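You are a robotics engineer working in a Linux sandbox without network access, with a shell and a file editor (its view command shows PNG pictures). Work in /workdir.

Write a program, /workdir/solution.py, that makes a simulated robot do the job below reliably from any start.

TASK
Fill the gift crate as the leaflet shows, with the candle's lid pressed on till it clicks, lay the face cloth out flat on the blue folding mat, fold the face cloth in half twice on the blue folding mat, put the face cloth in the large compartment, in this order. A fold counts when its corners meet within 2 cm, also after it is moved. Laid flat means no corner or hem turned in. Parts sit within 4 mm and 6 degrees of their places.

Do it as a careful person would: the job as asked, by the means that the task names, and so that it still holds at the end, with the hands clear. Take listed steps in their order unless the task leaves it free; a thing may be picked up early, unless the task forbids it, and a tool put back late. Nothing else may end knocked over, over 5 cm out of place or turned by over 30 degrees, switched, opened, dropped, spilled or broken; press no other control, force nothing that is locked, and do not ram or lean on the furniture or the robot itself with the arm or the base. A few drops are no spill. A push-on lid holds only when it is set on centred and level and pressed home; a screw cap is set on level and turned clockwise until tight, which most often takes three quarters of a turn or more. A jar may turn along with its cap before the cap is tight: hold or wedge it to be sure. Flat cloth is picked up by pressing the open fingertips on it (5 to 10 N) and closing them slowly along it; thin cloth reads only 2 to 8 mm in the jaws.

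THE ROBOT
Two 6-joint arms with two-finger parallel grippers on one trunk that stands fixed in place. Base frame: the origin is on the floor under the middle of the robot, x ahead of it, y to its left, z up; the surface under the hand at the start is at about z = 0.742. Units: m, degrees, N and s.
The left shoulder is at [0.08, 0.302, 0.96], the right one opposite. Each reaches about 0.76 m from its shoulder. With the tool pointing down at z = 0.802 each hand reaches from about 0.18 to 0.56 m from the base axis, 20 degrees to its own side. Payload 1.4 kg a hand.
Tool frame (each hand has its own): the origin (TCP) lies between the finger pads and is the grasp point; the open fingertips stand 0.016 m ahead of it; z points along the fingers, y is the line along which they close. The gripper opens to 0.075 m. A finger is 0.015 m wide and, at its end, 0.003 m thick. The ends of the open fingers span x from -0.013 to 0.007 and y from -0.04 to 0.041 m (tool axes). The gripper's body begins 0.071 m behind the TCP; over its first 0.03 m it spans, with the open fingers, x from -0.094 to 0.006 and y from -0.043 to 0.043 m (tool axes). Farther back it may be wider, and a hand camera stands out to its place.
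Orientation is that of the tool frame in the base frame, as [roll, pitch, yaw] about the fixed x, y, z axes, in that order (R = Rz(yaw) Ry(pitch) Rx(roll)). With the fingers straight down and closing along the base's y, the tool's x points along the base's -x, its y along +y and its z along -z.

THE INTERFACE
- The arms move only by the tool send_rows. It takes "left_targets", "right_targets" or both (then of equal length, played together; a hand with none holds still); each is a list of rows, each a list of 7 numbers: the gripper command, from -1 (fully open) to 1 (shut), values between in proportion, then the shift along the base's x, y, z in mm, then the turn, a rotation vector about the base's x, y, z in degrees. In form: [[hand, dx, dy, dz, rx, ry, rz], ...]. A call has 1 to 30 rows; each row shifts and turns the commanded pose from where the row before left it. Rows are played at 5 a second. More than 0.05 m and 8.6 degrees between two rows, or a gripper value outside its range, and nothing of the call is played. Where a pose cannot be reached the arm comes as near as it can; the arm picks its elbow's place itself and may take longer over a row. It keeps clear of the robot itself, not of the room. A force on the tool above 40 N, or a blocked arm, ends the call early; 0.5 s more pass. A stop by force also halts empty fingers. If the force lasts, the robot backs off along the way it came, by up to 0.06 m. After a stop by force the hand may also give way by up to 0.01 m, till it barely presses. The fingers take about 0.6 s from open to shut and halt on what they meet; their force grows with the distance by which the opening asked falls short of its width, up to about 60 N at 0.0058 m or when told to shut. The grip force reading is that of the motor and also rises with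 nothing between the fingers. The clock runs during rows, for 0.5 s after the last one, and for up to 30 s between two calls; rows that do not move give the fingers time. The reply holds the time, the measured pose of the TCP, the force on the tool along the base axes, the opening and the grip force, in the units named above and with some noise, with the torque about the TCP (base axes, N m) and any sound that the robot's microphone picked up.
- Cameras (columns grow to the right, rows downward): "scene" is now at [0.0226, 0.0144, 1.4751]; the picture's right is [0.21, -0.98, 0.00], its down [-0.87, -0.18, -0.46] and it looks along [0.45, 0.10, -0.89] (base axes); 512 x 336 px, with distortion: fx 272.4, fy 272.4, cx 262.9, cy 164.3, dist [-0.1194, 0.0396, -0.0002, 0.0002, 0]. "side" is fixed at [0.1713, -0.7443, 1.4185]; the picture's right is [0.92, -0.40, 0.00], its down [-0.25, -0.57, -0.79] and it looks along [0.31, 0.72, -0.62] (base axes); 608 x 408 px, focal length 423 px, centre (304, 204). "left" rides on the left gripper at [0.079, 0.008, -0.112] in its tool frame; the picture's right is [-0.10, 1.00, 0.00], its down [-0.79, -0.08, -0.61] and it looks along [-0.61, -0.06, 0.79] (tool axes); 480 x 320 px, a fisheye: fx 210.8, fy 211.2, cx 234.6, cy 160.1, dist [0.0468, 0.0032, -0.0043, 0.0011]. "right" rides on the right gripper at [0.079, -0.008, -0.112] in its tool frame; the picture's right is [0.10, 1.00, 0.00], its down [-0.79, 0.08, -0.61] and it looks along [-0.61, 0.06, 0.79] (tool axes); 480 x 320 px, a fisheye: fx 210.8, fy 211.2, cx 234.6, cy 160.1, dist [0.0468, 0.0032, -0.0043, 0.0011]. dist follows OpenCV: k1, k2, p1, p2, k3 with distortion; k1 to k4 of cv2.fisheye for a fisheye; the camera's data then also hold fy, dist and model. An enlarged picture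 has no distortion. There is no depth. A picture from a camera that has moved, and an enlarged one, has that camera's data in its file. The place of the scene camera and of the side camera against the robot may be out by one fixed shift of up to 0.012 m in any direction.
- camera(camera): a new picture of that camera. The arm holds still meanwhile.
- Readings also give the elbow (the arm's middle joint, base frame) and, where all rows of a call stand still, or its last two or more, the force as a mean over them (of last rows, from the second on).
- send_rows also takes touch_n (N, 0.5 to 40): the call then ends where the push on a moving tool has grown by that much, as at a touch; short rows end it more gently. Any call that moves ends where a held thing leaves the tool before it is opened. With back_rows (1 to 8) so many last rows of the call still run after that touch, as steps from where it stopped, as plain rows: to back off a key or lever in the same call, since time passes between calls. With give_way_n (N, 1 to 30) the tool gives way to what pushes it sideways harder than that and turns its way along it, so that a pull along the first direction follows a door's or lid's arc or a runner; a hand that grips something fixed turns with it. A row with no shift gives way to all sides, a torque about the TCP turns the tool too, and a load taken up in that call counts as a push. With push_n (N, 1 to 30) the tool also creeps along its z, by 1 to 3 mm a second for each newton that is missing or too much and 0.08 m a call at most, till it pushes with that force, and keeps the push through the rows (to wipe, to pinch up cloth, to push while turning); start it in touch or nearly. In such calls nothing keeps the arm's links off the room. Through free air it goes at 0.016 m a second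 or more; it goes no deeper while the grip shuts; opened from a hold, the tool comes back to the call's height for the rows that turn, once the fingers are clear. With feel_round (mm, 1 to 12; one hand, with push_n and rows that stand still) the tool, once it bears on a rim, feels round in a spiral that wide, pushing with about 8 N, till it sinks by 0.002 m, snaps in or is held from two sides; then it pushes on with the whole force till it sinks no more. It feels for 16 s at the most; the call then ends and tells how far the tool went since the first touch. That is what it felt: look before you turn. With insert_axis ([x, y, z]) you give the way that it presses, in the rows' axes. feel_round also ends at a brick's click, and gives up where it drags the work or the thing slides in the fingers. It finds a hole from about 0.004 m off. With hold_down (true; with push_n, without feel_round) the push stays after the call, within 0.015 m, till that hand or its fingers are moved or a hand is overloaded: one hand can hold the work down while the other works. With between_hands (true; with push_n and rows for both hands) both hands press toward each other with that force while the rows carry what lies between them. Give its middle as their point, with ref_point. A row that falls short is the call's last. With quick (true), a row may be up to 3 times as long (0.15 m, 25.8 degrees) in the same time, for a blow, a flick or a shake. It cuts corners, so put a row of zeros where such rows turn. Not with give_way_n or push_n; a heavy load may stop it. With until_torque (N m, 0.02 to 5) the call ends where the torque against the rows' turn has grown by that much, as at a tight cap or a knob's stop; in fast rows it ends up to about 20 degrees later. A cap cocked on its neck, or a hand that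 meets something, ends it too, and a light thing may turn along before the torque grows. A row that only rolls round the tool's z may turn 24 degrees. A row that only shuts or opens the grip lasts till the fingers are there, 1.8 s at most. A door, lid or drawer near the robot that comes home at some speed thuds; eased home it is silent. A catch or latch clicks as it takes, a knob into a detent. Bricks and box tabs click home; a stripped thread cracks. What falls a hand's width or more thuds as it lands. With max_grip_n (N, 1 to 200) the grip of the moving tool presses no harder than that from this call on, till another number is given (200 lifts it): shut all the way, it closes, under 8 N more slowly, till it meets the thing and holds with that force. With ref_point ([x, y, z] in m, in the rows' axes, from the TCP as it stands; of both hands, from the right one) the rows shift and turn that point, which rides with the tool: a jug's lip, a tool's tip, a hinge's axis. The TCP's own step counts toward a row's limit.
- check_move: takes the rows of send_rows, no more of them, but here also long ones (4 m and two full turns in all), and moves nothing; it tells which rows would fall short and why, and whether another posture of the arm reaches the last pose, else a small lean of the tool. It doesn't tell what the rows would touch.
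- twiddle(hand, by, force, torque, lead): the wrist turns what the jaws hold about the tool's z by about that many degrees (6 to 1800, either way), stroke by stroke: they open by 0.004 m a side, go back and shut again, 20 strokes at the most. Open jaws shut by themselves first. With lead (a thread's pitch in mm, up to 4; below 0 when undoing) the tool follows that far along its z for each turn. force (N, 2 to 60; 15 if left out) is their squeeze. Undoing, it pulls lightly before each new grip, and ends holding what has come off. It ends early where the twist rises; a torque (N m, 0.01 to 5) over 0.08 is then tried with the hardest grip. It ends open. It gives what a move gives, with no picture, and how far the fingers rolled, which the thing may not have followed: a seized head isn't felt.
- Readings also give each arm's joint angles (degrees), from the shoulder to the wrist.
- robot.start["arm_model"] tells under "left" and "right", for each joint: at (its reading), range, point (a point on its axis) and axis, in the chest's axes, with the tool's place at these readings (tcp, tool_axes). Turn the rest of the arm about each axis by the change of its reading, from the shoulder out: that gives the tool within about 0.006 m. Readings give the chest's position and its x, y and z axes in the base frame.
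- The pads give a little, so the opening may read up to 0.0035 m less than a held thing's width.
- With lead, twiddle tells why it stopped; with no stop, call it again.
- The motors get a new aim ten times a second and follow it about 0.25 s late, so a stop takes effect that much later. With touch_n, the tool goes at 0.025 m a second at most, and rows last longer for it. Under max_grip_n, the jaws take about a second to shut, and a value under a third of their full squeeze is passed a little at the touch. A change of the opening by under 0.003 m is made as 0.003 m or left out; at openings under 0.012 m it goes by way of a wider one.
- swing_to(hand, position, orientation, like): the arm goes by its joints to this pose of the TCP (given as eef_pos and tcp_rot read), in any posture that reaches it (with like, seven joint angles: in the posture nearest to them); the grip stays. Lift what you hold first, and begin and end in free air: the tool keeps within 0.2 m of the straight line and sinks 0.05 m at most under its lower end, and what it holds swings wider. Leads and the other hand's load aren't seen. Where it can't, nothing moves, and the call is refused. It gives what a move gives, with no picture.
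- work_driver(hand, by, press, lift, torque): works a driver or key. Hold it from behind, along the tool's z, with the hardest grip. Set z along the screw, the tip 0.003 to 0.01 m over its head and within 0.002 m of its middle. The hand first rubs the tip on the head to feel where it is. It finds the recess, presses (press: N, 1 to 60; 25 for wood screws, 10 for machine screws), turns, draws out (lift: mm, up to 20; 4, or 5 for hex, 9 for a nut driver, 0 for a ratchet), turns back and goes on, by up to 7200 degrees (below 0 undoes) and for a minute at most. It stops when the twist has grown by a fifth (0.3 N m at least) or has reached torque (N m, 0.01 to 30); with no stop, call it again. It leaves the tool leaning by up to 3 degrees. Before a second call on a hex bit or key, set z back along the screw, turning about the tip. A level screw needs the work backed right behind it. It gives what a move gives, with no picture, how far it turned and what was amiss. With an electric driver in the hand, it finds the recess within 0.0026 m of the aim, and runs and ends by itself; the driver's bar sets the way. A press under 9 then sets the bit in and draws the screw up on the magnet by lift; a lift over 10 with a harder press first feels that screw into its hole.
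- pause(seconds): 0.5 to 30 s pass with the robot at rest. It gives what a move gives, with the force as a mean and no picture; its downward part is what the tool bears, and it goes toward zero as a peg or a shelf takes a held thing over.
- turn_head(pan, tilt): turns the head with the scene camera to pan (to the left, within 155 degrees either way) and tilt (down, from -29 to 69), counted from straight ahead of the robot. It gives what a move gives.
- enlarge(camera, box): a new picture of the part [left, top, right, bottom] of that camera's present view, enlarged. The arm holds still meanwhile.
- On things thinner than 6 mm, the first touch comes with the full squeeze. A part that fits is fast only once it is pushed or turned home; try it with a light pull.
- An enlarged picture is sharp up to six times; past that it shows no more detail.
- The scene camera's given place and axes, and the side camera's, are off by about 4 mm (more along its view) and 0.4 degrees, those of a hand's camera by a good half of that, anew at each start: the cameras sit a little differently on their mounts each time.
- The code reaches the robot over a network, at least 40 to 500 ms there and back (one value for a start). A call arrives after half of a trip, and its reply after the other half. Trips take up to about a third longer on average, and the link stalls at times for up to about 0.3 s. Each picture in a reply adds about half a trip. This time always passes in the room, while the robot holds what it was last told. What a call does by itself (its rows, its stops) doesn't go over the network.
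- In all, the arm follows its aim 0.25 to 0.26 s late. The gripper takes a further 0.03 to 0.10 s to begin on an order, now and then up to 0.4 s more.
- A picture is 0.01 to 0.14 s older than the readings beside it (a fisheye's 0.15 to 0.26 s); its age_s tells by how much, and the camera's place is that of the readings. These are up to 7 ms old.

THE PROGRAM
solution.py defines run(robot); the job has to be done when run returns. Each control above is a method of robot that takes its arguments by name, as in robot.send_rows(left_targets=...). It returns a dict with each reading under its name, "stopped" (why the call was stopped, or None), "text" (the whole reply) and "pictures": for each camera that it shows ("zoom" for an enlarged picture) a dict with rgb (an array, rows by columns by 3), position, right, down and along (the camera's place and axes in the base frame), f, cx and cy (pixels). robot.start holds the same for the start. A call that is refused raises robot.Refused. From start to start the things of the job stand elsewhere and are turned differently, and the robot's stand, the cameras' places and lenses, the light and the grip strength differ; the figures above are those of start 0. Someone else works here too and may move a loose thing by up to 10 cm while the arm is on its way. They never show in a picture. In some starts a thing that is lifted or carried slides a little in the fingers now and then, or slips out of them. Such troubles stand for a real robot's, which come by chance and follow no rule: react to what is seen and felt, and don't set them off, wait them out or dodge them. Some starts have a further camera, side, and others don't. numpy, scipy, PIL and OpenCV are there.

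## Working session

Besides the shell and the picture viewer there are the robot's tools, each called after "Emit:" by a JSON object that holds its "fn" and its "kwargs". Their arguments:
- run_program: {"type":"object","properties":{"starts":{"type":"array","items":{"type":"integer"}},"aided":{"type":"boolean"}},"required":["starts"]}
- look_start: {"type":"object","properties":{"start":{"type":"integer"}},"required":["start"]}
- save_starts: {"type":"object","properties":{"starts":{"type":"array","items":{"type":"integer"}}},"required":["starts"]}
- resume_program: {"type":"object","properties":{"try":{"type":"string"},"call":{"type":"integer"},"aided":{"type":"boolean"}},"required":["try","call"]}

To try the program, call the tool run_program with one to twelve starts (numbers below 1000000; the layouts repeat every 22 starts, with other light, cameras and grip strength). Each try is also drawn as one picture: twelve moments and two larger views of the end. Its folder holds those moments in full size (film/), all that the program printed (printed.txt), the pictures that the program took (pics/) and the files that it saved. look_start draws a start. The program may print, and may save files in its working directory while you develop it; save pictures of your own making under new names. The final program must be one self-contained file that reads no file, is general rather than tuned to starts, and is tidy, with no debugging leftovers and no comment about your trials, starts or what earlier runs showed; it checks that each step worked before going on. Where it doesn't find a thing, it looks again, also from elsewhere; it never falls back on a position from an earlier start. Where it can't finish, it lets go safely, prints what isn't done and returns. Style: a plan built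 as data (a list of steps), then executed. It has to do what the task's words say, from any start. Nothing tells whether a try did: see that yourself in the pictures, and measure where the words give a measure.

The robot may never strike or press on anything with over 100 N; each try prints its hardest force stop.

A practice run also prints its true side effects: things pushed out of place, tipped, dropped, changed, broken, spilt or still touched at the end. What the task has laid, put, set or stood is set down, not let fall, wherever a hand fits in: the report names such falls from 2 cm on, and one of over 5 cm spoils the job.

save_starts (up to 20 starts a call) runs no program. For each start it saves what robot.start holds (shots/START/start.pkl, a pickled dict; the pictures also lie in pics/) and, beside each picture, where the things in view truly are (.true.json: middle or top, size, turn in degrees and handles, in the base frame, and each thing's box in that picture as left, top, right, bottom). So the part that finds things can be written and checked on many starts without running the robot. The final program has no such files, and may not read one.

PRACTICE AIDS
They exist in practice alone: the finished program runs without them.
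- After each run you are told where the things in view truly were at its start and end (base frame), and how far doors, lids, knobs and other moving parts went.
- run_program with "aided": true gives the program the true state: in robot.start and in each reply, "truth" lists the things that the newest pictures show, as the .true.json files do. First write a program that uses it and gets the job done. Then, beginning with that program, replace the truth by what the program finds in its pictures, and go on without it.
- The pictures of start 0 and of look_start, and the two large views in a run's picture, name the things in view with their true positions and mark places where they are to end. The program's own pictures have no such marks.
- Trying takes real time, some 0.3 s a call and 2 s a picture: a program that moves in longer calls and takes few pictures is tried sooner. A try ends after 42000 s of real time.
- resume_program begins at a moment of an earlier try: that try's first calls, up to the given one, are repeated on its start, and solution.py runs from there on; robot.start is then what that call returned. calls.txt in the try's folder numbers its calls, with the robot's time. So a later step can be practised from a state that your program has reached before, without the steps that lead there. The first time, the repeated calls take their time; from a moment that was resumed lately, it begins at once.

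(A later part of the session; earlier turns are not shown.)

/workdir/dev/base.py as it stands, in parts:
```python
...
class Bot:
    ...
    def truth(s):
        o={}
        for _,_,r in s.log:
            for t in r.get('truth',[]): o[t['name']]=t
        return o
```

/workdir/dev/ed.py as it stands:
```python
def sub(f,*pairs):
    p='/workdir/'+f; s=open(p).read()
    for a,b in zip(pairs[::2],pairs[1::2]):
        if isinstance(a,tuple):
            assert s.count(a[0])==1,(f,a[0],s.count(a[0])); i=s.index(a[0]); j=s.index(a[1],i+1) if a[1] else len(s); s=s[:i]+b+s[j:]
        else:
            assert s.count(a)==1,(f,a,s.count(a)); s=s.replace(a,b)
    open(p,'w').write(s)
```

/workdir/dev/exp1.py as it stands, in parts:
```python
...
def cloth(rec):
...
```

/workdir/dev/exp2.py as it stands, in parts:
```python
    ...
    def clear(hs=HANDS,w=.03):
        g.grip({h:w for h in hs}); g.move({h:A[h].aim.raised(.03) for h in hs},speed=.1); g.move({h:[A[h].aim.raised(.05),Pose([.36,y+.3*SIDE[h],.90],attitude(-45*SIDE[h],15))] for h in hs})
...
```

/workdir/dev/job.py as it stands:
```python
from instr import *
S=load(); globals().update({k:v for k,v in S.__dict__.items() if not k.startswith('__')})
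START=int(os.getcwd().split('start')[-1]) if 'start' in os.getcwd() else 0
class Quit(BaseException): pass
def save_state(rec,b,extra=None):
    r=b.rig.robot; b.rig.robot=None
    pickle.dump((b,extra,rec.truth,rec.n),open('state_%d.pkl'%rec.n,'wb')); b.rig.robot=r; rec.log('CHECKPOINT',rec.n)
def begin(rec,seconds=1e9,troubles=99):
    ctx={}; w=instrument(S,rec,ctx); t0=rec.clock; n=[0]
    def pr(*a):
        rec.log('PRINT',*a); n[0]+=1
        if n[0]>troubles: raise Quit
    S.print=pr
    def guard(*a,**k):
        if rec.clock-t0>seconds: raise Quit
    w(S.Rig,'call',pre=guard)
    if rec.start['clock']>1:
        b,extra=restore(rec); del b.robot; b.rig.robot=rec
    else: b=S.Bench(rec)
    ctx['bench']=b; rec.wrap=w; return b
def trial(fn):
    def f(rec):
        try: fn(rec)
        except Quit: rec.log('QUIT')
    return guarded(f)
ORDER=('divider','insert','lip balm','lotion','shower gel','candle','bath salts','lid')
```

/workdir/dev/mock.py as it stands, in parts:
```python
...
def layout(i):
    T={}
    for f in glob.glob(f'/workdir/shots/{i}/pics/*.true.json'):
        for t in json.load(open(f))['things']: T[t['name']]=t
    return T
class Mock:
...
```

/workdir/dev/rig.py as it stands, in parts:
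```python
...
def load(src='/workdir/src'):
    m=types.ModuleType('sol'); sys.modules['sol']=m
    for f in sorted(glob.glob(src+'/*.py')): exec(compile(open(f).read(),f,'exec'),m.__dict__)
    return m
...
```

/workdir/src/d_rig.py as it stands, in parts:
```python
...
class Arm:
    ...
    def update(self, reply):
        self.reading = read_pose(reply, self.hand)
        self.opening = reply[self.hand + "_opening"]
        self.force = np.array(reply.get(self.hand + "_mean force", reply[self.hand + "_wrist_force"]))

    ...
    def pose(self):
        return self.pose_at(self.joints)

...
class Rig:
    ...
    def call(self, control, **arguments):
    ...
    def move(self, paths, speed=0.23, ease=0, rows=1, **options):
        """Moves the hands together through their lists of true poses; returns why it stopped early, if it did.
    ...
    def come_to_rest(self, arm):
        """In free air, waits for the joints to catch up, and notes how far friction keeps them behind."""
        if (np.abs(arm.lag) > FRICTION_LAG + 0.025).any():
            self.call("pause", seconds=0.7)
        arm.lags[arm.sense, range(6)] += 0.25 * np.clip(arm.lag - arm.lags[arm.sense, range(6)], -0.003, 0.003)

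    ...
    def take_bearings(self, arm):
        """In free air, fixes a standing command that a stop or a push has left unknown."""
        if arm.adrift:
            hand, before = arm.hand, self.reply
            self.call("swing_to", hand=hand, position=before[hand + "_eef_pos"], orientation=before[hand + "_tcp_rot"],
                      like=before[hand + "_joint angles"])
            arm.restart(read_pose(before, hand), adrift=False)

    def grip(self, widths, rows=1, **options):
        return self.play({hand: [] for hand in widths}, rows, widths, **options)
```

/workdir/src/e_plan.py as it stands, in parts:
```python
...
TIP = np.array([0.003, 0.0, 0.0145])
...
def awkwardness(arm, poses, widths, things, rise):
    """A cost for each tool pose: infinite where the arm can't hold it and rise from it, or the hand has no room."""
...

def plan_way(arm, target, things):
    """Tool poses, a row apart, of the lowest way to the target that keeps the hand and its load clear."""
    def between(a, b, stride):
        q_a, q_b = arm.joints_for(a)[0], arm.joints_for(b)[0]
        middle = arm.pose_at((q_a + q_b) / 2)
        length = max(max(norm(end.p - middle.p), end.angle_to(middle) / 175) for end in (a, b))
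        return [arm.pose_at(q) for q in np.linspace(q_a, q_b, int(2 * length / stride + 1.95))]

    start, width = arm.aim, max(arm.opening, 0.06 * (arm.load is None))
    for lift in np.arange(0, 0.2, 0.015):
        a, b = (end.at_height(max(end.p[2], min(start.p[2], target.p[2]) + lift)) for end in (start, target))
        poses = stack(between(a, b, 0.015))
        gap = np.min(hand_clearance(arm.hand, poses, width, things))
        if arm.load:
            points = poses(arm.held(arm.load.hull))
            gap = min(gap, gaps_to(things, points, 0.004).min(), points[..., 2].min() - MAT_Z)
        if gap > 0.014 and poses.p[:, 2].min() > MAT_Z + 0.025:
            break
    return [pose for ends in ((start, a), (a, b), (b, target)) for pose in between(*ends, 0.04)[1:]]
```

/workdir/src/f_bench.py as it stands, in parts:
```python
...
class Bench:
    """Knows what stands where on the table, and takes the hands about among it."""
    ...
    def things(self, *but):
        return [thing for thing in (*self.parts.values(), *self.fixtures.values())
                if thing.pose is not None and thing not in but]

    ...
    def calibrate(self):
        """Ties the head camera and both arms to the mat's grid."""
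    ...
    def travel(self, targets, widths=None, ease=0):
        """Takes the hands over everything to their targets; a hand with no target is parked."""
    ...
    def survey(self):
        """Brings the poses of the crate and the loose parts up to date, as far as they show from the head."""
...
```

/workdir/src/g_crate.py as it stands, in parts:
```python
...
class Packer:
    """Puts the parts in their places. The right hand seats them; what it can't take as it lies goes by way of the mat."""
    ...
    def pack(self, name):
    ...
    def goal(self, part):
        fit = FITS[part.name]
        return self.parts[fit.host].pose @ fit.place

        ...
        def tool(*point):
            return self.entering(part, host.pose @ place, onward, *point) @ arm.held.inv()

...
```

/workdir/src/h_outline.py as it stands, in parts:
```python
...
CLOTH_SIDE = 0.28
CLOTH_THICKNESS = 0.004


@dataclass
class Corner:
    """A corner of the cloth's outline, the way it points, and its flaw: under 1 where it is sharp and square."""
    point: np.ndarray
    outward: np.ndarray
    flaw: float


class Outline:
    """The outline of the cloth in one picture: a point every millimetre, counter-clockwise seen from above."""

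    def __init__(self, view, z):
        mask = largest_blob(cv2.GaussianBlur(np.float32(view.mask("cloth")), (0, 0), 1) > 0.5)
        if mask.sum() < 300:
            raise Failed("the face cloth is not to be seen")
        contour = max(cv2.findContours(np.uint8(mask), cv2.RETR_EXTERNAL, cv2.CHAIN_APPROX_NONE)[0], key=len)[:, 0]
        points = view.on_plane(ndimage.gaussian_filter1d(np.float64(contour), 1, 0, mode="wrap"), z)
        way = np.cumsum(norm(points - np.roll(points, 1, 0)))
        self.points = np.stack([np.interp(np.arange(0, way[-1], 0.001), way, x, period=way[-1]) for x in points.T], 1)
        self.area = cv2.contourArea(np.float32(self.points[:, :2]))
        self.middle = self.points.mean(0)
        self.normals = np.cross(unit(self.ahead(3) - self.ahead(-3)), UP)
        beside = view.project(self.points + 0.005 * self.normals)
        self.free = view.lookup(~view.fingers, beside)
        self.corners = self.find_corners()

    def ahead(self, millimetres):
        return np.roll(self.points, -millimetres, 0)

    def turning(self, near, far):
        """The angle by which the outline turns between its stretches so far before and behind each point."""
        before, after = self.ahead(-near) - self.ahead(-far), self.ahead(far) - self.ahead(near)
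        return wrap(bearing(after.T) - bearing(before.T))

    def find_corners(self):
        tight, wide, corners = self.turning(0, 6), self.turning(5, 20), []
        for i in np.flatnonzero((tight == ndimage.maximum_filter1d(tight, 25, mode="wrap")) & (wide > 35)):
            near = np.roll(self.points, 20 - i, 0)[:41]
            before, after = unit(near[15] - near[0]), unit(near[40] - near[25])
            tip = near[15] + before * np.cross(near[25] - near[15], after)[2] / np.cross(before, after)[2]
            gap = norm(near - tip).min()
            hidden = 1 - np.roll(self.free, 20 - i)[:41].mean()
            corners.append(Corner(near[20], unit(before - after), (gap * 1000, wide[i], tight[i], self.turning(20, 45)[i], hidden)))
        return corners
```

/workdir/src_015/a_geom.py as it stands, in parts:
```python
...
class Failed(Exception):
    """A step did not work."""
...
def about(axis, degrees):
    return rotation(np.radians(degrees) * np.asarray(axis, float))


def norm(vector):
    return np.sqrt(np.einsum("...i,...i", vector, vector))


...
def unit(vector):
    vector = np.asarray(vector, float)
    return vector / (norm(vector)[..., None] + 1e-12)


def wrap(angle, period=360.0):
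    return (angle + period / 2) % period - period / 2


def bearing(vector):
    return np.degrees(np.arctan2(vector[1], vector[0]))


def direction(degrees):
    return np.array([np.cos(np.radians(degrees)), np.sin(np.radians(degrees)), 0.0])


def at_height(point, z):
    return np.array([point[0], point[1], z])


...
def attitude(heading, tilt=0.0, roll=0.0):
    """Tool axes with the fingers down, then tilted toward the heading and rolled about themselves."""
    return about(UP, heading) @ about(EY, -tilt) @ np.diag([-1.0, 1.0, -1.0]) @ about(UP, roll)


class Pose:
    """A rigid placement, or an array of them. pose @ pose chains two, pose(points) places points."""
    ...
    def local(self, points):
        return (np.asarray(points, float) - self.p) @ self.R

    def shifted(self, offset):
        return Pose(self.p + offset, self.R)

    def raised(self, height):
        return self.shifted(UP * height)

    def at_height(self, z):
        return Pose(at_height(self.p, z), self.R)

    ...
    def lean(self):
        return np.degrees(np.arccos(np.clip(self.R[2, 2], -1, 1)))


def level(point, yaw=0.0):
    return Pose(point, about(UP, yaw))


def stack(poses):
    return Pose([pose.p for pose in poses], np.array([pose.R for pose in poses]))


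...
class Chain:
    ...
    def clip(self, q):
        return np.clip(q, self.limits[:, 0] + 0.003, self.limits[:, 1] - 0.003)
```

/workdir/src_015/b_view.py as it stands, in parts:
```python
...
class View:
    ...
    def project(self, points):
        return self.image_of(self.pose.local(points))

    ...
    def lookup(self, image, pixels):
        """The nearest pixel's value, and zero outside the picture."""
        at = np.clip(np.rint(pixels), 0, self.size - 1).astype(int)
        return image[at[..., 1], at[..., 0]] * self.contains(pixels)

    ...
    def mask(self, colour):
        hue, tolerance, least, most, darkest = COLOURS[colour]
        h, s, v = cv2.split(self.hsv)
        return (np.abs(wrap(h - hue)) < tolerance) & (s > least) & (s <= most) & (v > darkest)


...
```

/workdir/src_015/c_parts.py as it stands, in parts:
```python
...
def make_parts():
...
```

View /workdir/view/a.png

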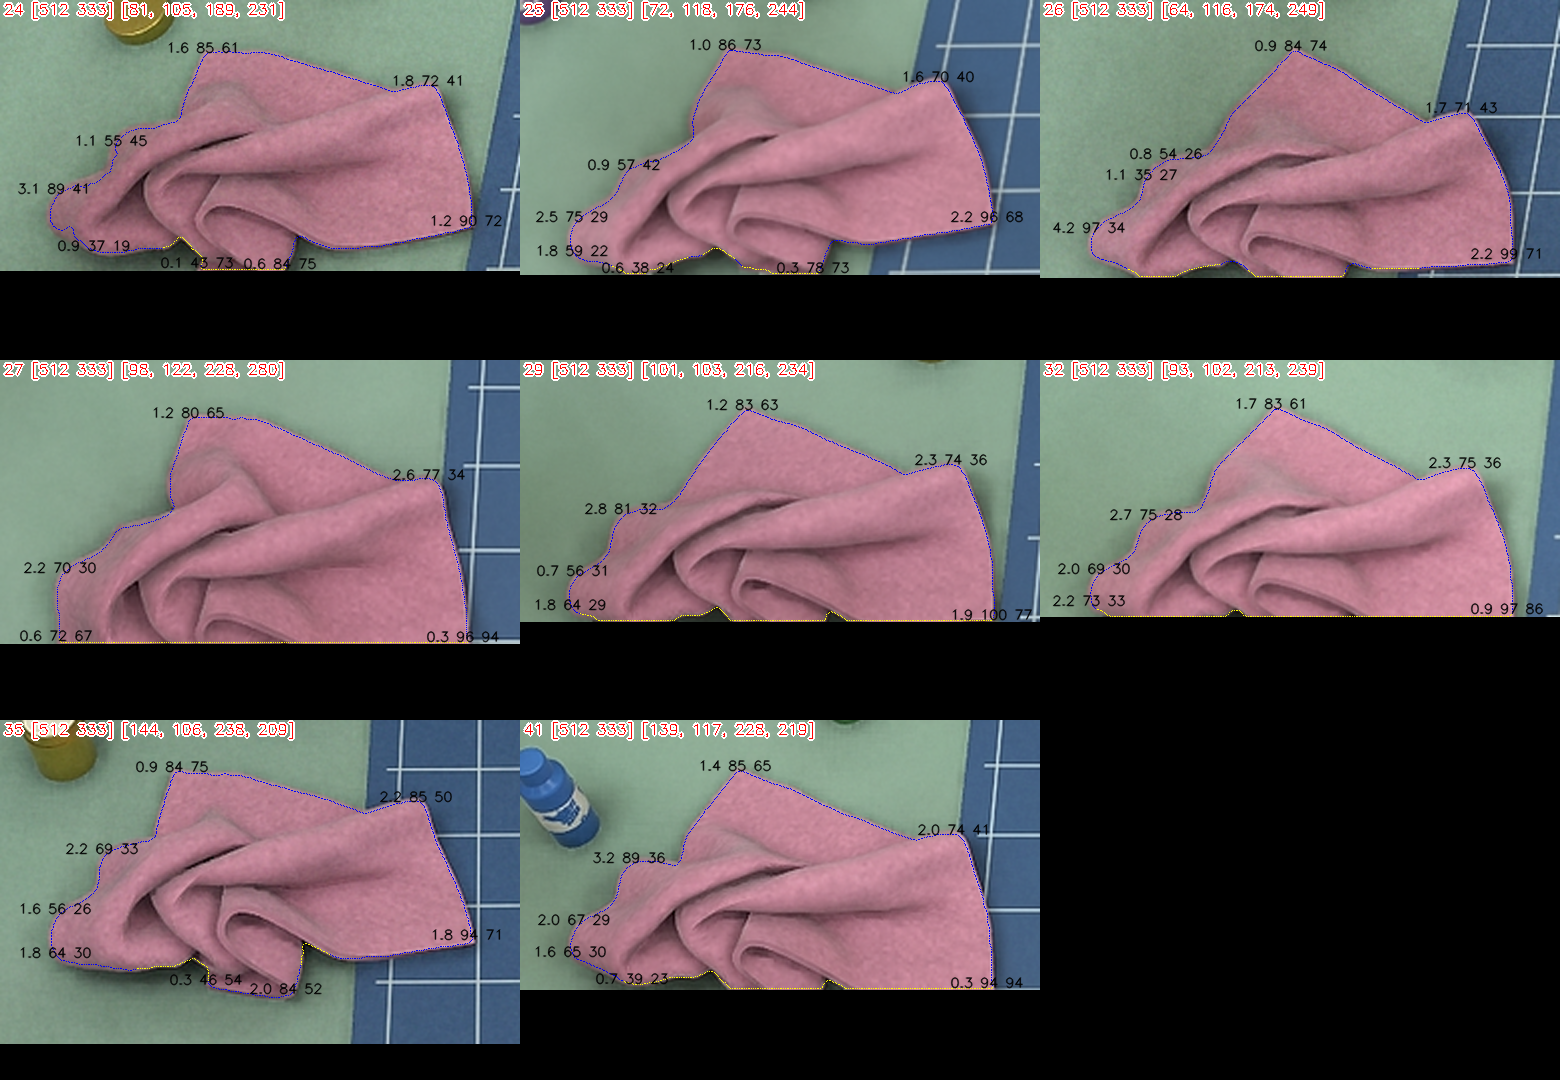

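```bash
cd /workdir; cat > /tmp/e3.py <<'EOF'
from ed import sub
sub('src/h_outline.py',('    def find_corners',None),
'''    def find_corners(self):
        tight, wide = self.turning(0, 6), self.turning(5, 20)
        hidden = ndimage.uniform_filter1d(np.float64(~self.free), 41, mode="wrap")
        flaws = np.maximum(68 - tight, 0) / 15 + ((wide - 88) / 25) ** 2 + ((self.turning(20, 45) - 95) / 65) ** 2 + 5 * hidden
        outward = unit(unit(self.ahead(-5) - self.ahead(-25)) + unit(self.ahead(5) - self.ahead(25)))
        peaks = (tight == ndimage.maximum_filter1d(tight, 25, mode="wrap")) & (wide > 35)
        return [Corner(self.points[i], outward[i], flaws[i]) for i in np.flatnonzero(peaks)]

    def quad(self):
        """The four outermost corners of a cloth that lies about square to the robot, by end and side."""
        points = {(end, hand): self.points[np.argmax(self.points @ (x, y, 0))] for end, x in ENDS.items() for hand, y in SIDE.items()}
        quad = {}
        for (end, hand), point in points.items():
            sides = [unit(point - other) for key, other in points.items() if (key[0] == end) != (key[1] == hand)]
            flaw = min((corner.flaw for corner in self.corners if norm(corner.point - point) < 0.006), default=9)
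            quad[end, hand] = Corner(point, unit(sum(sides)), flaw)
        return quad

    def nearest(self, point):
        return self.points[np.argmin(norm(self.points - point))]

    def shift_in(self, view, point):
        """How far off the edge near the point shows in another picture; None if it isn't there any more."""
        near = np.flatnonzero(self.free & (norm(self.points - point) < 0.06))[::3]
        steps = np.arange(-0.012, 0.0121, 0.001)
        shifts = np.array([(x, y, 0) for x in steps for y in steps])
        evidence = (2.0 * view.mask("cloth") - 1) * ~view.fingers
        votes = np.concatenate([np.sign(depth) * view.lookup(evidence, view.project(
            shifts[:, None] + (self.points - depth * self.normals)[near])) for depth in (-0.005, -0.0015, 0.0015, 0.005)], 1)
        scores = votes.sum(1) / (np.abs(votes).sum(1) + 5) - 8 * norm(shifts)
        return shifts[scores.argmax()] if scores.max() > 0.35 else None
''','CLOTH_THICKNESS = 0.004\n','CLOTH_THICKNESS = 0.004\nENDS = {"far": 1.0, "near": -1.0}\n')
sub('src/e_plan.py','def plan_way(arm',
'''@dataclass
class Station:
    """A point of a stroke with cloth.

    It gives the place of the fingertips (the lower one's height), the bearing from the inner to the outer finger,
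    how far the tips lean that way, by how many degrees these two may give, and the width of the jaws.
    """
    point: np.ndarray
    facing: float
    lean: float = 0.0
    give: tuple = (30, 30)
    width: float = 0.004


def plan_stroke(arm, stations, things):
    """The cost and the tool's poses of the way that keeps closest to the stations; the cost is infinite if there is none."""
    def turns(axis, angles):
        return np.array([about(axis, angle) for angle in angles])

    def follow(heading):
        total, poses, before = 0.0, [], None
        for station in stations:
            spans = [np.linspace(-give, give, 7 if give else 1) for give in station.give] + [np.arange(-20, 60, 7.5)]
            axes = (turns(UP, station.facing + spans[0])[:, None, None] @ turns(-EY, station.lean + spans[1])[:, None]
                    @ np.array([attitude(heading, tilt) for tilt in spans[2]])).reshape(-1, 3, 3)
            choices = np.stack(np.meshgrid(*spans, indexing="ij"), -1).reshape(-1, 3)
            tools = Pose(station.point - axes @ TIP + np.abs(axes[:, 2, 1:2]) * station.width / 2 * UP, axes)
            costs = awkwardness(arm, tools, station.width, things, -0.006) + norm((choices - (0, 0, 20)) / (25, 25, 35)) ** 2
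            costs += 0 if before is None else norm((choices - before) / 25) ** 2
            best = costs.argmin()
            total, before = total + costs[best], choices[best]
            poses.append(tools[best])
            if total == np.inf:
                break
        return total / len(stations), poses

    return min(map(follow, (-90, 90)), key=lambda way: way[0])


def plan_way(arm''')
EOF
cd dev; PYTHONPATH=. python /tmp/e3.py; cat > ../src/i_cloth.py <<'EOF'


# ---------------------------------------------------------------- handling the cloth

HOVER = 0.07
PINCH_FORCE = 8
IRONING_WIDTH = 0.024
TUNE = dict(skew=25, fskew=25, lean=45, lean2=45, bite=0.03, inset2=0.05, bite2=0.034, stretch=0.003, clear=0.003, hang=-0.17)


@dataclass
class Nip:
    """A pinch: where the outer finger meets the cloth's edge, the way into the cloth, and how much of it is gathered.

    The inner finger stays on its spot, the anchor, while the outer one pushes the edge up into a ridge against it.
    """
    edge: np.ndarray
    inward: np.ndarray
    bite: float
    layers: int = 1

    def __post_init__(self):
        self.thickness = self.layers * CLOTH_THICKNESS
        self.width = self.bite + max(0.008, self.thickness)
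        self.anchor = at_height(self.edge + self.bite * self.inward, MAT_Z)
        self.facing = bearing(-self.inward)
        self.lean = -np.degrees(np.arcsin(self.thickness / self.width))
        self.station = Station(self.anchor - self.width / 2 * self.inward, self.facing, self.lean, (9, 0), self.width)

    def stroke(self, points, facing, lean):
        """Stations from this pinch through the points, turning on the way to the facing and the lean."""
        way = np.cumsum(norm(np.diff([self.anchor] + points, axis=0)))
        stations = [Station(point, self.facing + min(1, 2 * share) * wrap(facing - self.facing),
                            self.lean + share * (lean - self.lean), (30, 45)) for point, share in zip(points, way / way[-1])]
        stations[-1].width = IRONING_WIDTH
        return [self.station] + stations


def corner_nip(corner, sense, skew):
    """A pinch on the hem clockwise (sense 1) or counter-clockwise (-1) of the corner, skewed toward its diagonal."""
    normal = about(UP, -45 * sense) @ corner.outward
    inset = 0.02 - 0.018 * skew / 45
    return Nip(corner.point + inset * sense * np.cross(normal, UP), about(UP, skew * sense) @ -normal, TUNE["bite"] + skew / 9000)


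def folding(nip, onto, lean):
    """Stations that carry the pinched edge over in an arc and lay it on the edge opposite."""
    arc = ((0.05, 0.03), (0.22, 0.078), (0.5, 0.1), (0.78, 0.075), (0.95, 0.035), (1, 2 * nip.thickness + TUNE["clear"]))
    points = [nip.anchor + share * (onto.anchor - nip.anchor) + height * UP for share, height in arc]
    return nip.stroke(points, bearing(onto.inward), lean)


@dataclass
class Stroke:
    """What one hand does with the cloth: its pinch, its poses from there on, and the way it irons the ridge out."""
    cost: float
    arm: Arm
    nip: Nip
    poses: list
    ironing: np.ndarray


def cheapest(strokes):
    return min(strokes, key=lambda stroke: stroke.cost)


class Folder:
    """Spreads, folds and stows the face cloth."""

    def __init__(self, bench):
        self.bench, self.rig, self.arms = bench, bench.rig, bench.arms
        self.outline = None

    def look(self, layers=1):
        """Takes the cloth's outline from the head, with the hands out of the way."""
        self.bench.fixtures["heap"].pose = None
        self.bench.travel({})
        z = MAT_Z + layers * CLOTH_THICKNESS / 2
        rough = Outline(self.rig.look("scene"), z)
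        self.outline = Outline(self.rig.look("scene", rough.points, 0.03), z)
        return self.outline

    def plan(self, hand, nip, stations, ironing, cost=0.0):
        last = stations[-1]
        ironed = Station(last.point + ironing, last.facing, last.lean, last.give, last.width)
        effort, poses = plan_stroke(self.arms[hand], stations + [ironed], self.bench.things())
        return Stroke(cost + effort, self.arms[hand], nip, poses, ironing)

    def pinch(self, strokes):
        """Finds the edge anew from each hand, presses the open fingertips on it and closes them slowly."""
        rig = self.rig
        self.bench.travel({s.arm.hand: s.poses[0].raised(HOVER) for s in strokes},
                          {s.arm.hand: s.nip.width for s in strokes}, ease=4)
        tools, idle = {}, {}
        for s in strokes:
            rig.come_to_rest(s.arm)
            shift = self.outline.shift_in(rig.look(s.arm.hand), s.nip.edge)
            if shift is None:
                raise Failed("the face cloth is no longer where it was")
            tools[s.arm.hand], idle[s.arm.hand] = s.poses[0].shifted(shift), s.arm.force[2]
        if rig.move({hand: [tool.raised(0.015), tool.raised(-0.002)] for hand, tool in tools.items()}, 0.1, 2, rest=2, max_grip_n=200):
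            raise Failed("a hand was stopped on its way to the face cloth")
        for _ in range(3):
            missing = {hand: PINCH_FORCE + idle[hand] - self.arms[hand].force[2] for hand in tools}
            if max(map(abs, missing.values())) < 2.5:
                break
            rig.move({hand: self.arms[hand].aim.raised(-np.clip(missing[hand] / 1500, -0.003, 0.006)) for hand in tools}, rest=2)
        shut = {s.arm.hand: s.arm.aim.shifted(s.nip.inward * (s.nip.width / 2 - s.nip.thickness)) for s in strokes}
        for s in strokes:
            felt = np.clip(s.arm.pose(TIP)[2] - s.poses[0](TIP)[2], -0.004, 0.004)
            s.poses = [pose.raised(felt) for pose in s.poses]
        if rig.move(shut, rows=6, widths=dict.fromkeys(shut, 0.0), rest=1):
            rig.grip(dict.fromkeys(shut, 0.0))

    def carry(self, strokes):
        """Takes the hands through their poses; if the cloth slips from one of them, the other still lays it down."""
        first = 1
        for _ in range(3):
            stopped = self.rig.move({s.arm.hand: s.poses[first:-1] for s in strokes}, 0.14, ease=2)
            if not stopped:
                return
            print(f"face cloth: {stopped}")
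            self.rig.call("pause", seconds=0.5)
            holding = [s for s in strokes if s.arm.opening > 0.001]
            if not holding:
                break
            gaps = [norm(pose.p - holding[0].arm.pose.p) for pose in holding[0].poses[first:-1]]
            first = min(first + np.argmin(gaps) + 1, len(holding[0].poses) - 2)
        raise Failed("the face cloth could not be carried all the way")

    def let_go(self, strokes):
        """Opens the jaws and draws the trailing finger over the ridge that they held."""
        self.rig.grip({s.arm.hand: s.arm.opening + IRONING_WIDTH - 0.004 for s in strokes})
        self.rig.move({s.arm.hand: s.poses[-1] for s in strokes}, 0.06)
        self.free_hands()

    def free_hands(self):
        """Lowers what cloth is still held, opens the jaws and lifts the hands clear."""
        rig = self.rig
        holding = {hand: arm.aim.at_height(MAT_Z + 0.05) for hand, arm in self.arms.items()
                   if arm.width == 0 and arm.opening > 0.001 and arm.pose.p[2] > MAT_Z + 0.07}
        if holding:
            rig.move(holding, 0.12)
        shut = {hand: arm.opening + IRONING_WIDTH for hand, arm in self.arms.items() if arm.width == 0}
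        if shut:
            rig.grip(shut)
        low = {hand: arm.aim.at_height(MAT_Z + 0.11) for hand, arm in self.arms.items() if arm.aim.p[2] < MAT_Z + 0.1}
        if low:
            rig.move(low, 0.15)
        for arm in self.arms.values():
            rig.take_bearings(arm)

    def perform(self, *strokes):
        if max(stroke.cost for stroke in strokes) == np.inf:
            raise Failed("there is no way to take the face cloth as it lies")
        self.pinch(strokes)
        if any(s.arm.opening < 0.0034 * (s.nip.layers - 0.55) for s in strokes):
            self.rig.move({s.arm.hand: s.poses[0].raised(0.002) for s in strokes}, rows=3,
                          widths={s.arm.hand: s.nip.width for s in strokes})
            raise Failed("the jaws did not get hold of the face cloth")
        self.carry(strokes)
        self.let_go(strokes)

    def lies_flat(self):
        quad, mat = self.outline.quad(), self.bench.mat
        points = np.array([quad[key].point for key in (("far", "left"), ("near", "left"), ("near", "right"), ("far", "right"))])
        return (self.outline.area > 0.9 * CLOTH_SIDE ** 2 and max(corner.flaw for corner in quad.values()) < 1.5
                and norm(points - np.roll(points, 1, 0)).min() > 0.93 * CLOTH_SIDE
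                and (np.abs(mat.local(points)[:, :2]) < MAT_HALF + 0.003).all())

    def laying(self, hand, corner, sense):
        """The stroke that hangs the cloth from this corner over the mat's near edge and draws it to the far one."""
        mat, side = self.bench.mat, SIDE[hand]
        place = Corner(mat((CLOTH_SIDE / 2 - 0.006, side * (CLOTH_SIDE / 2 + TUNE["stretch"]), 0)), mat.R @ unit((1, side, 0)), 0)
        strokes = []
        for skew in sorted({TUNE["skew"], max(TUNE["skew"], 35), 45}):
            nip, end = corner_nip(corner, sense, skew), corner_nip(place, side, skew)
            x, y, _ = mat.local(end.anchor)
            hang = TUNE["hang"]
            lay = list(mat([(hang + 0.04, y, 0.3), (hang, y, 0.29), (hang + 0.005, y, 0.25), (-0.11, y, 0.19),
                            (0, y, 0.1), (x - 0.03, y, 0.035), (x, y, CLOTH_THICKNESS + TUNE["clear"])]))
            lift = [nip.anchor + 0.04 * UP, at_height(0.6 * nip.anchor + 0.4 * lay[0], MAT_Z + 0.2)]
            stations = nip.stroke(lift + lay, end.facing + 180 * (sense != side), 0)
            strokes.append(self.plan(hand, nip, stations, -0.045 * end.inward, corner.flaw + (skew - TUNE["skew"]) / 10))
        return cheapest(strokes)

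    def dragging(self, corner, spot, height):
        """The stroke that lifts the corner so high and trails it to the spot."""
        nip, way = corner_nip(corner, 1, 30), unit(at_height(spot - corner.point, 0))
        start = at_height(corner.point, MAT_Z)
        points = [nip.anchor + 0.02 * UP, start + height * UP, (start + spot) / 2 + (0.01 + height / 3) * UP, spot + 0.007 * UP]
        return cheapest(self.plan(hand, nip, nip.stroke(points, bearing(way) - 15, 0), 0.04 * way, corner.flaw) for hand in HANDS)

    def neighbours(self):
        """Pairs of sharp corners that may be the ends of one hem, as corner and sense for each hand, best first."""
        corners, pairs = self.outline.corners, []
        for i, first in enumerate(corners):
            between = np.inf
            for second in corners[i + 1:] + corners[:i]:
                flaw, gap = max(first.flaw, second.flaw), second.point - first.point
                if flaw < min(2.5, between + 0.5) and 0.13 < norm(gap) < 1.05 * CLOTH_SIDE and abs(gap[1]) > 0.08:
                    ends = ((second, 1), (first, -1))
                    pairs.append((first.flaw + second.flaw - 5 * gap[1], dict(zip(HANDS, ends if gap[1] > 0 else ends[::-1]))))
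                between = min(between, second.flaw)
        return [pair for _, pair in sorted(pairs, key=lambda item: item[0])]

    def next_spreading(self, attempt):
        """The strokes that lay the cloth out by two corners, bring one of these within reach, or shake more of them free."""
        for pair in self.neighbours()[:3]:
            strokes = [self.laying(hand, *pair[hand]) for hand in HANDS]
            stuck = [stroke.arm.hand for stroke in strokes if stroke.cost == np.inf]
            if not stuck:
                return strokes
            corner, base = pair[stuck[0]][0], self.arms[stuck[0]].chain.base
            x = np.clip(corner.point[0], 0.3, 0.42)
            spot = np.array([x, base[1] - SIDE[stuck[0]] * np.sqrt(0.48 ** 2 - (x - base[0]) ** 2), MAT_Z])
            if (spot - corner.point)[1] * SIDE[stuck[0]] > -0.02:
                stroke = self.dragging(corner, spot, 0.02)
                if stroke.cost < np.inf:
                    return [stroke]
        mat, corners = self.bench.mat, sorted(self.outline.corners, key=lambda corner: corner.flaw)[:3]
        return [cheapest(self.dragging(corner, mat((0.02 + 0.03 * (attempt % 3), -0.1 * np.sign(mat.local(corner.point)[1]), 0)), 0.3)
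                         for corner in corners)]

    def spread(self):
        for attempt in range(10):
            self.look()
            if self.lies_flat():
                return
            try:
                self.perform(*self.next_spreading(attempt))
            except Failed as failure:
                print(f"face cloth: {failure}")
                self.free_hands()
        raise Failed("the face cloth does not come out flat")

    def first_fold(self):
        """The strokes that lay the far corners on the near ones."""
        quad, strokes = self.outline.quad(), []
        for hand, side in SIDE.items():
            options = []
            for skew in sorted({TUNE["fskew"], max(TUNE["fskew"], 35), 45}):
                nip, onto = corner_nip(quad["far", hand], side, skew), corner_nip(quad["near", hand], -side, skew)
                options.append(self.plan(hand, nip, folding(nip, onto, TUNE["lean"]), -0.045 * onto.inward, (skew - TUNE["fskew"]) / 10))
            strokes.append(cheapest(options))
        return strokes

    def side_nip(self, hand, share, bite, layers):
        """A pinch on the left or right edge of the folded cloth, that share of the way from its near end."""
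        quad = self.outline.quad()
        near, far = quad["near", hand].point, quad["far", hand].point
        return Nip(self.outline.nearest(near + share * (far - near)), SIDE[hand] * np.cross(unit(far - near), UP), bite, layers)

    def second_fold(self):
        """The stroke that lays the right end on the left one, which leaves the crease toward the crate."""
        nip, onto = (self.side_nip(hand, TUNE["inset2"] / 0.14, TUNE["bite2"], 2) for hand in ("right", "left"))
        return [cheapest(self.plan(hand, nip, folding(nip, onto, TUNE["lean2"]), -0.045 * onto.inward) for hand in HANDS)]

    def stowing(self):
        """The stroke that takes the folded cloth by its crease and trails it over the crate's wall."""
        nip, crate = self.side_nip("right", 0.5, 0.04, 4), self.bench.parts["crate"].pose
        points = [nip.anchor + 0.05 * UP, nip.anchor + 0.11 * UP - 0.05 * nip.inward]
        points += list(crate([(-0.034, y, z) for y, z in ((0.085, 0.115), (0.005, 0.08), (-0.027, 0.045), (-0.035, 0.016))]))
        return [self.plan("right", nip, nip.stroke(points, crate.yaw - 90, -10), 0.03 * UP)]
EOF
cat > mockc.py <<'EOF'
"""reach check of the cloth strokes for all layouts"""
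from mock import *
def poly(S,P):
    o=S.Outline.__new__(S.Outline); P=np.array([S.at_height(p,.744) for p in P])
    o.points=np.concatenate([np.linspace(a,b,int(S.norm(b-a)*1000),endpoint=False) for a,b in zip(P,np.roll(P,-1,0))]); o.free=np.ones(len(o.points),bool); o.corners=o.find_corners(); return o
def desc(S,s):
    def att(T):
        y=T.R[:,1]*np.sign(s.poses[0].R[:,1]@-s.nip.inward); return '%d/%d/%d'%(S.bearing(y),np.degrees(np.arcsin(y[2])),np.degrees(np.arctan2(-T.R[2,0],-T.R[2,2])))
    return '%s %.1f %s>%s'%(s.arm.hand[0],s.cost,att(s.poses[0]),att(s.poses[-2])) if s.cost<np.inf else s.arm.hand[0]+' NO@%d'%(len(s.poses)-1)
def dryc(i,shift):
    S=load(); T=layout(i); m=Mock(S,i,0); b=S.Bench(m)
    for a in b.arms.values(): a.errors[9]=shift/1000; a.errors[3]=np.radians(shift/4.4)
    b.mat=mat=S.level(T['blue folding mat']['top']); b.parts['crate'].pose=S.level(mat([-.04*(i==13),-.295,-.002]))
    k=S.Packer(b)
    for n in('divider','insert','lip balm','lotion','shower gel','candle','bath salts','lid'): b.parts[n].pose=k.goal(b.parts[n])
    b.fixtures['leaflet'].pose=S.level(b.mat([.26,0,0]))@S.Pose(R=S.about(S.EY,15))
    f=S.Folder(b); c=np.array(T['face cloth']['own_corners']); c[:,2]=.744; e=S.bearing(c[3]-c[2]); t=time.process_time()
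    f.outline=types.SimpleNamespace(corners=[S.Corner(c[2],S.direction(e+178),0),S.Corner(c[3],S.direction(e-40),0)])
    out=[f.next_spreading(0)]
    r=lambda x0,x1,y0,y1:poly(S,mat([(x0,y0,0),(x1,y0,0),(x1,y1,0),(x0,y1,0)]))
    f.outline=r(-.144,.134,-.139,.139); out+=[f.next_spreading(0),f.first_fold()]
    f.outline=r(-.144,-.005,-.139,.139); out.append(f.second_fold())
    f.outline=r(-.144,-.005,0,.139); out.append(f.stowing())
    print(i,mat.p[:2],' | '.join(', '.join(desc(S,s) for s in o) for o in out),'%.0fs'%(time.process_time()-t))
if __name__=='__main__':
    for i in map(int,sys.argv[2:]) if sys.argv[2:] else range(22): dryc(i,float(sys.argv[1]))
EOF
python mockc.py -10
```

```text
0 [0.38  0.065] l 1.7 -160/-5/-20>-79/0/-5 | l 0.6 115/-5/-12>25/0/17, r 1.2 -106/-5/-5>-25/0/25 | l 1.9 28/-5/17>-24/14/17, r 1.6 -34/-5/17>24/14/17 | l 0.8 -90/-10/2>-90/45/2 | r 0.3 -87/-16/10>-90/-10/10 5s
1 [ 0.48  -0.085] l 0.6 -5/-5/9>35/0/32, r 0.7 -107/-5/17>-25/0/25 | l 0.4 112/-5/9>25/0/32, r 0.5 -112/-5/25>-25/0/25 | l 0.8 34/-5/40>-14/45/17, r 1.6 -31/-5/32>14/45/10 | r 0.8 -99/-10/17>-80/45/32 | r 0.1 -90/-16/17>-90/-10/17 4s
2 [0.48  0.065] l 0.1 -135/-5/17>-105/0/17 | l 0.4 112/-5/17>25/0/25, r 0.5 -109/-5/25>-25/14/25 | l 1.0 34/-5/32>-14/45/10, r 2.7 -41/-5/32>24/45/17 | l 0.5 -99/-10/17>-100/45/17 | r 0.2 -87/-16/17>-90/-10/17 4s
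3 [0.43  0.115] l 0.2 -135/-5/17>-105/0/10 | l 0.5 115/-5/9>35/0/25, r 0.5 -118/-5/17>-25/0/25 | l 1.3 16/-5/2>-34/29/10, r 1.4 -31/-5/32>24/29/17 | l 0.4 -99/-10/17>-90/45/17 | r 0.2 -87/-16/17>-90/-10/17 4s
4 [0.43  0.115] l 0.9 -4/-5/2>35/14/17, r 2.8 -141/-5/-12>-45/0/25 | l 0.5 115/-5/9>35/0/25, r 0.5 -118/-5/17>-25/0/25 | l 1.3 16/-5/2>-34/29/10, r 1.4 -31/-5/32>24/29/17 | l 0.4 -99/-10/17>-90/45/17 | r 0.2 -87/-16/17>-90/-10/17 4s
5 [ 0.38  -0.085] l 0.3 -4/-5/9>25/0/25, r 1.0 -106/-5/-19>-24/14/17 | l 0.5 112/-5/-12>25/0/25, r 1.3 -106/-5/-5>-25/0/17 | l 1.4 28/-5/25>-24/14/25, r 2.0 -31/-5/2>24/14/17 | r 1.5 -90/-10/2>-90/14/2 | r 0.3 -87/-16/10>-90/-10/10 5s
6 [0.48  0.065] l 0.8 -6/-5/2>35/0/25, r 3.0 -143/-5/-20>-44/0/32 | l 0.4 112/-5/17>25/0/25, r 0.5 -109/-5/25>-25/14/25 | l 1.0 34/-5/32>-14/45/10, r 2.7 -41/-5/32>24/45/17 | l 0.5 -99/-10/17>-100/45/17 | r 0.2 -87/-16/17>-90/-10/17 4s
7 [ 0.48  -0.035] l 0.6 -3/-5/9>34/0/32, r 0.6 -105/-5/17>-25/0/25 | l 0.4 112/-5/9>25/0/32, r 0.5 -112/-5/25>-25/0/25 | l 0.8 31/-5/40>-14/45/17, r 1.5 -31/-5/32>14/45/10 | l 0.7 -99/-10/39>-100/45/25 | r 0.1 -90/-16/17>-90/-10/17 4s
8 [0.43  0.065] l 0.6 10/-5/9>35/0/25, r 0.6 -88/-5/32>-25/0/25 | l 0.4 115/-5/9>25/0/17, r 0.5 -118/-5/17>-25/0/25 | l 1.2 31/-5/25>-14/29/17, r 1.1 -34/-5/25>24/29/17 | l 0.5 -99/-10/17>-100/45/17 | r 0.2 -87/-16/17>-90/-10/17 4s
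9 [0.48  0.015] l 0.6 0/-5/9>25/0/25, r 0.5 -98/-5/17>-34/0/25 | l 0.4 112/-5/17>25/0/25, r 0.5 -109/-5/25>-35/0/25 | l 0.9 34/-5/32>-14/45/10, r 1.4 -31/-5/32>14/45/17 | l 0.6 -99/-10/32>-100/45/25 | r 0.1 -90/-16/17>-90/-10/17 4s
10 [ 0.48  -0.035] l 0.6 -3/-5/9>35/0/32, r 0.6 -105/-5/17>-24/0/25 | l 0.4 112/-5/9>25/0/32, r 0.5 -112/-5/25>-25/0/25 | l 0.8 31/-5/40>-14/45/17, r 1.5 -31/-5/32>14/45/10 | l 0.7 -99/-10/39>-100/45/25 | r 0.1 -90/-16/17>-90/-10/17 4s
11 [0.38  0.115] l 0.9 5/-5/2>35/14/25, r 2.9 -131/-5/-20>-44/0/17 | l 0.8 115/-5/-12>25/14/17, r 1.2 -106/-5/-5>-25/0/25 | l 2.0 16/-5/2>-24/14/2, r 1.5 -34/-5/17>24/14/25 | l 0.7 -90/-10/2>-90/45/2 | r 0.3 -87/-16/10>-90/-10/10 5s
12 [ 0.43  -0.035] l 0.4 0/-5/9>25/0/25, r 0.5 -98/-5/17>-25/0/25 | l 0.3 115/-5/9>25/0/25, r 0.5 -118/-5/17>-25/0/25 | l 0.9 31/-5/25>-24/29/17, r 1.2 -34/-5/17>14/29/17 | l 0.7 -99/-10/32>-100/45/17 | r 0.1 -90/-16/17>-90/-10/17 5s
13 [ 0.53  -0.085] l 0.9 5/-5/32>35/0/47, r 0.9 -102/-5/17>-35/14/25 | l 0.6 112/-5/9>25/14/40, r 0.8 -112/-5/25>-35/14/25 | l 2.1 44/-5/47>-25/45/17, r 4.6 -54/-5/39>24/45/2 | r 0.8 -99/-10/17>-80/45/40 | r 0.1 -90/-16/17>-90/-10/17 3s
14 [ 0.43  -0.035] l 0.4 2/-5/9>24/0/25, r 0.5 -99/-5/9>-24/0/25 | l 0.3 115/-5/9>25/0/25, r 0.5 -118/-5/17>-25/0/25 | l 0.9 31/-5/25>-24/29/17, r 1.2 -34/-5/17>14/29/17 | l 0.7 -99/-10/32>-100/45/17 | r 0.1 -90/-16/17>-90/-10/17 5s
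15 [0.43  0.065] l 0.7 12/-5/9>25/14/17, r 0.5 -83/-5/25>-25/0/25 | l 0.4 115/-5/9>25/0/17, r 0.5 -118/-5/17>-25/0/25 | l 1.2 31/-5/25>-14/29/17, r 1.1 -34/-5/25>24/29/17 | l 0.5 -99/-10/17>-100/45/17 | r 0.2 -87/-16/17>-90/-10/17 5s
16 [ 0.48  -0.085] l 0.5 -4/-5/9>25/0/32, r 0.6 -106/-5/9>-35/0/25 | l 0.4 112/-5/9>25/0/32, r 0.5 -112/-5/25>-25/0/25 | l 0.8 34/-5/40>-14/45/17, r 1.6 -31/-5/32>14/45/10 | r 0.8 -99/-10/17>-80/45/32 | r 0.1 -90/-16/17>-90/-10/17 4s
17 [0.43  0.115] l 0.5 -147/-5/10>-97/0/2 | l 0.5 115/-5/9>35/0/25, r 0.5 -118/-5/17>-25/0/25 | l 1.3 16/-5/2>-34/29/10, r 1.4 -31/-5/32>24/29/17 | l 0.4 -99/-10/17>-90/45/17 | r 0.2 -87/-16/17>-90/-10/17 5s
18 [0.43  0.065] l 0.7 -2/-5/2>35/0/25, r 2.9 -139/-5/-20>-45/0/25 | l 0.4 115/-5/9>25/0/17, r 0.5 -118/-5/17>-25/0/25 | l 1.2 31/-5/25>-14/29/17, r 1.1 -34/-5/25>24/29/17 | l 0.5 -99/-10/17>-100/45/17 | r 0.2 -87/-16/17>-90/-10/17 4s
19 [ 0.48  -0.035] l 0.6 -7/-5/9>25/0/32, r 0.6 -109/-5/9>-25/0/25 | l 0.4 112/-5/9>25/0/32, r 0.5 -112/-5/25>-25/0/25 | l 0.8 31/-5/40>-14/45/17, r 1.5 -31/-5/32>14/45/10 | l 0.7 -99/-10/39>-100/45/25 | r 0.1 -90/-16/17>-90/-10/17 4s
20 [0.43  0.115] l 0.4 -148/-5/10>-101/0/2 | l 0.5 115/-5/9>35/0/25, r 0.5 -118/-5/17>-25/0/25 | l 1.3 16/-5/2>-34/29/10, r 1.4 -31/-5/32>24/29/17 | l 0.4 -99/-10/17>-90/45/17 | r 0.2 -87/-16/17>-90/-10/17 4s
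21 [ 0.48  -0.035] l 0.5 13/-5/9>24/0/32, r 0.5 -88/-5/17>-25/0/25 | l 0.4 112/-5/9>25/0/32, r 0.5 -112/-5/25>-25/0/25 | l 0.8 31/-5/40>-14/45/17, r 1.5 -31/-5/32>14/45/10 | l 0.7 -99/-10/39>-100/45/25 | r 0.1 -90/-16/17>-90/-10/17 4s
```

```bash
cd /workdir/dev; cat > /tmp/e4.py <<'EOF'
from ed import sub
sub('src/i_cloth.py','flaw < min(2.5, between + 0.5)','flaw < min(2.5, between - 0.3)',
'if stroke.cost == np.inf]\n','if stroke.cost > 2.2 + pair[stroke.arm.hand][0].flaw]\n',
'''                    return [stroke]
''','''                    return [stroke]
            if max(stroke.cost for stroke in strokes) < np.inf:
                return strokes
''')
EOF
PYTHONPATH=. python /tmp/e4.py; cat > clothlog.py <<'EOF'
from job import *
def log_cloth(rec,b,peek=True):
    w=rec.wrap; log=rec.log; mm=lambda v:(np.asarray(v)*1000).round().astype(int).tolist(); of=open('outlines.pkl','wb')
    def say(tag):
        t=rec.truth['face cloth']; log(' CLOTH',tag,mm(np.array(t['own_corners'])-rec.truth['blue folding mat']['top']),'top',round(1000*(t['top_z']-.742)),'open',t['lies_open'])
    def looked(o,f,layers=1):
        say('look'); q=o.quad(); pickle.dump((rec.n,o.points,b.rig.gains['scene'],(b.rig.head_seat.p,b.rig.head_seat.R),(b.mat.p,b.mat.R)),of); of.flush()
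        log('  quad',[mm(b.mat.local(q[k].point)[:2]) for k in(('near','left'),('near','right'),('far','right'),('far','left'))],'area %.2f'%(o.area/.28**2),'corners',[(*mm(b.mat.local(c.point)[:2]),round(float(c.flaw),1)) for c in o.corners if c.flaw<3.5])
    w(S.Folder,'look',post=looked)
    def desc(s):
        def att(T):
            y=T.R[:,1]*np.sign(s.poses[0].R[:,1]@-s.nip.inward); return '%d/%d/%d'%(bearing(y),np.degrees(np.arcsin(y[2])),np.degrees(np.arctan2(-T.R[2,0],-T.R[2,2])))
        return '%s %.1f %s %s > %s %s'%(s.arm.hand[0],s.cost,mm(b.mat.local(s.nip.anchor)[:2]),att(s.poses[0]),mm(b.mat.local(s.poses[-2](TIP))),att(s.poses[-2])) if s.cost<np.inf else s.arm.hand[0]+' NO@%d'%(len(s.poses)-1)
    w(S.Folder,'perform',pre=lambda f,*ss,**k:log('PERFORM',' | '.join(map(desc,ss))))
    w(S.Outline,'shift_in',post=lambda r,*a:log('  shift',None if r is None else mm(r[:2])))
    def hands(tag,pic):
        def f(*a,**k):
            ss=[x for x in a if isinstance(x,(tuple,list))][-1]
            log('  '+tag,' | '.join('%s o %.1f F %s tip %s'%(s.arm.hand[0],s.arm.opening*1000,s.arm.force.round(),mm(b.mat.local(s.arm.pose(TIP)))) for s in ss))
            if pic and peek:
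                for s in ss: b.rig.look(s.arm.hand,s.arm.pose(TIP),pic)
                say(tag)
        return f
    w(S.Folder,'pinch',post=hands('pinched',.06)); w(S.Folder,'carry',post=hands('carried',.08))
    cur=[]
    w(S.Folder,'let_go',pre=lambda f,ss:cur.append(ss))
    w(S.Folder,'free_hands',pre=lambda f:cur and hands('ironed',.08)(cur.pop()))
    return say
EOF
cat > x.py <<'EOF'
from clothlog import *
VAR={22:dict(skew=25,fskew=25),23:dict(skew=10,fskew=10),24:dict(skew=45,fskew=45),25:dict(skew=25,fskew=10,lean=15,lean2=15),
     27:dict(skew=45,fskew=35),30:dict(skew=10,fskew=25,inset2=.065),31:dict(skew=25,fskew=45,bite2=.04),57:dict(skew=35,fskew=35,inset2=.065,bite2=.04)}
@trial
def run(rec):
    if START not in VAR:
        b=begin(rec,330,3); b.calibrate(); k=Packer(b); b.survey()
        for n in('divider','insert','candle','lid'): k.pack(n)
        return
    b=begin(rec,200,4); S.TUNE.update(VAR[START]); say=log_cloth(rec,b); b.calibrate(); b.survey()
    G=make_parts(); G['crate']=b.parts['crate']
    for n in ORDER: G[n].pose=G[FITS[n].host].pose@FITS[n].place; b.fixtures['g'+n]=G[n]
    f=Folder(b)
    def attempt(plan):
        try: f.perform(*plan()); return True
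        except Failed as e: S.print(e); f.free_hands()
    for i in range(4):
        f.look()
        if f.lies_flat() or i==3: break
        attempt(lambda:f.next_spreading(i))
    if f.outline.area<.82*.28**2: return
    for plan,layers in((f.first_fold,2),(f.second_fold,4),(f.stowing,4)):
        save_state(rec,b)
        for _ in range(2):
            ok=attempt(plan); f.look(layers)
            if ok: break
EOF
python mockc.py 0 4 7
```

```text
4 [0.43  0.115] l 0.9 -4/-5/2>35/14/17, r 2.0 -131/-5/-20>-35/0/25 | l 0.7 28/-5/17>25/14/17, r 0.5 -34/-5/25>-35/0/25 | l 1.3 16/-5/2>-34/29/10, r 1.0 -34/-5/25>24/29/17 | l 0.4 -99/-10/17>-90/45/17 | r 0.2 -87/-16/17>-90/-10/17 4s
7 [ 0.48  -0.035] l 0.6 -3/-5/9>34/0/25, r 0.6 -108/-5/9>-25/0/25 | l 0.5 34/-5/32>35/0/25, r 0.8 -34/-5/25>-35/0/25 | l 0.8 34/-5/32>-14/45/17, r 1.2 -34/-5/25>14/45/10 | l 0.7 -99/-10/39>-100/45/25 | r 0.1 -90/-16/17>-90/-10/17 4s
```

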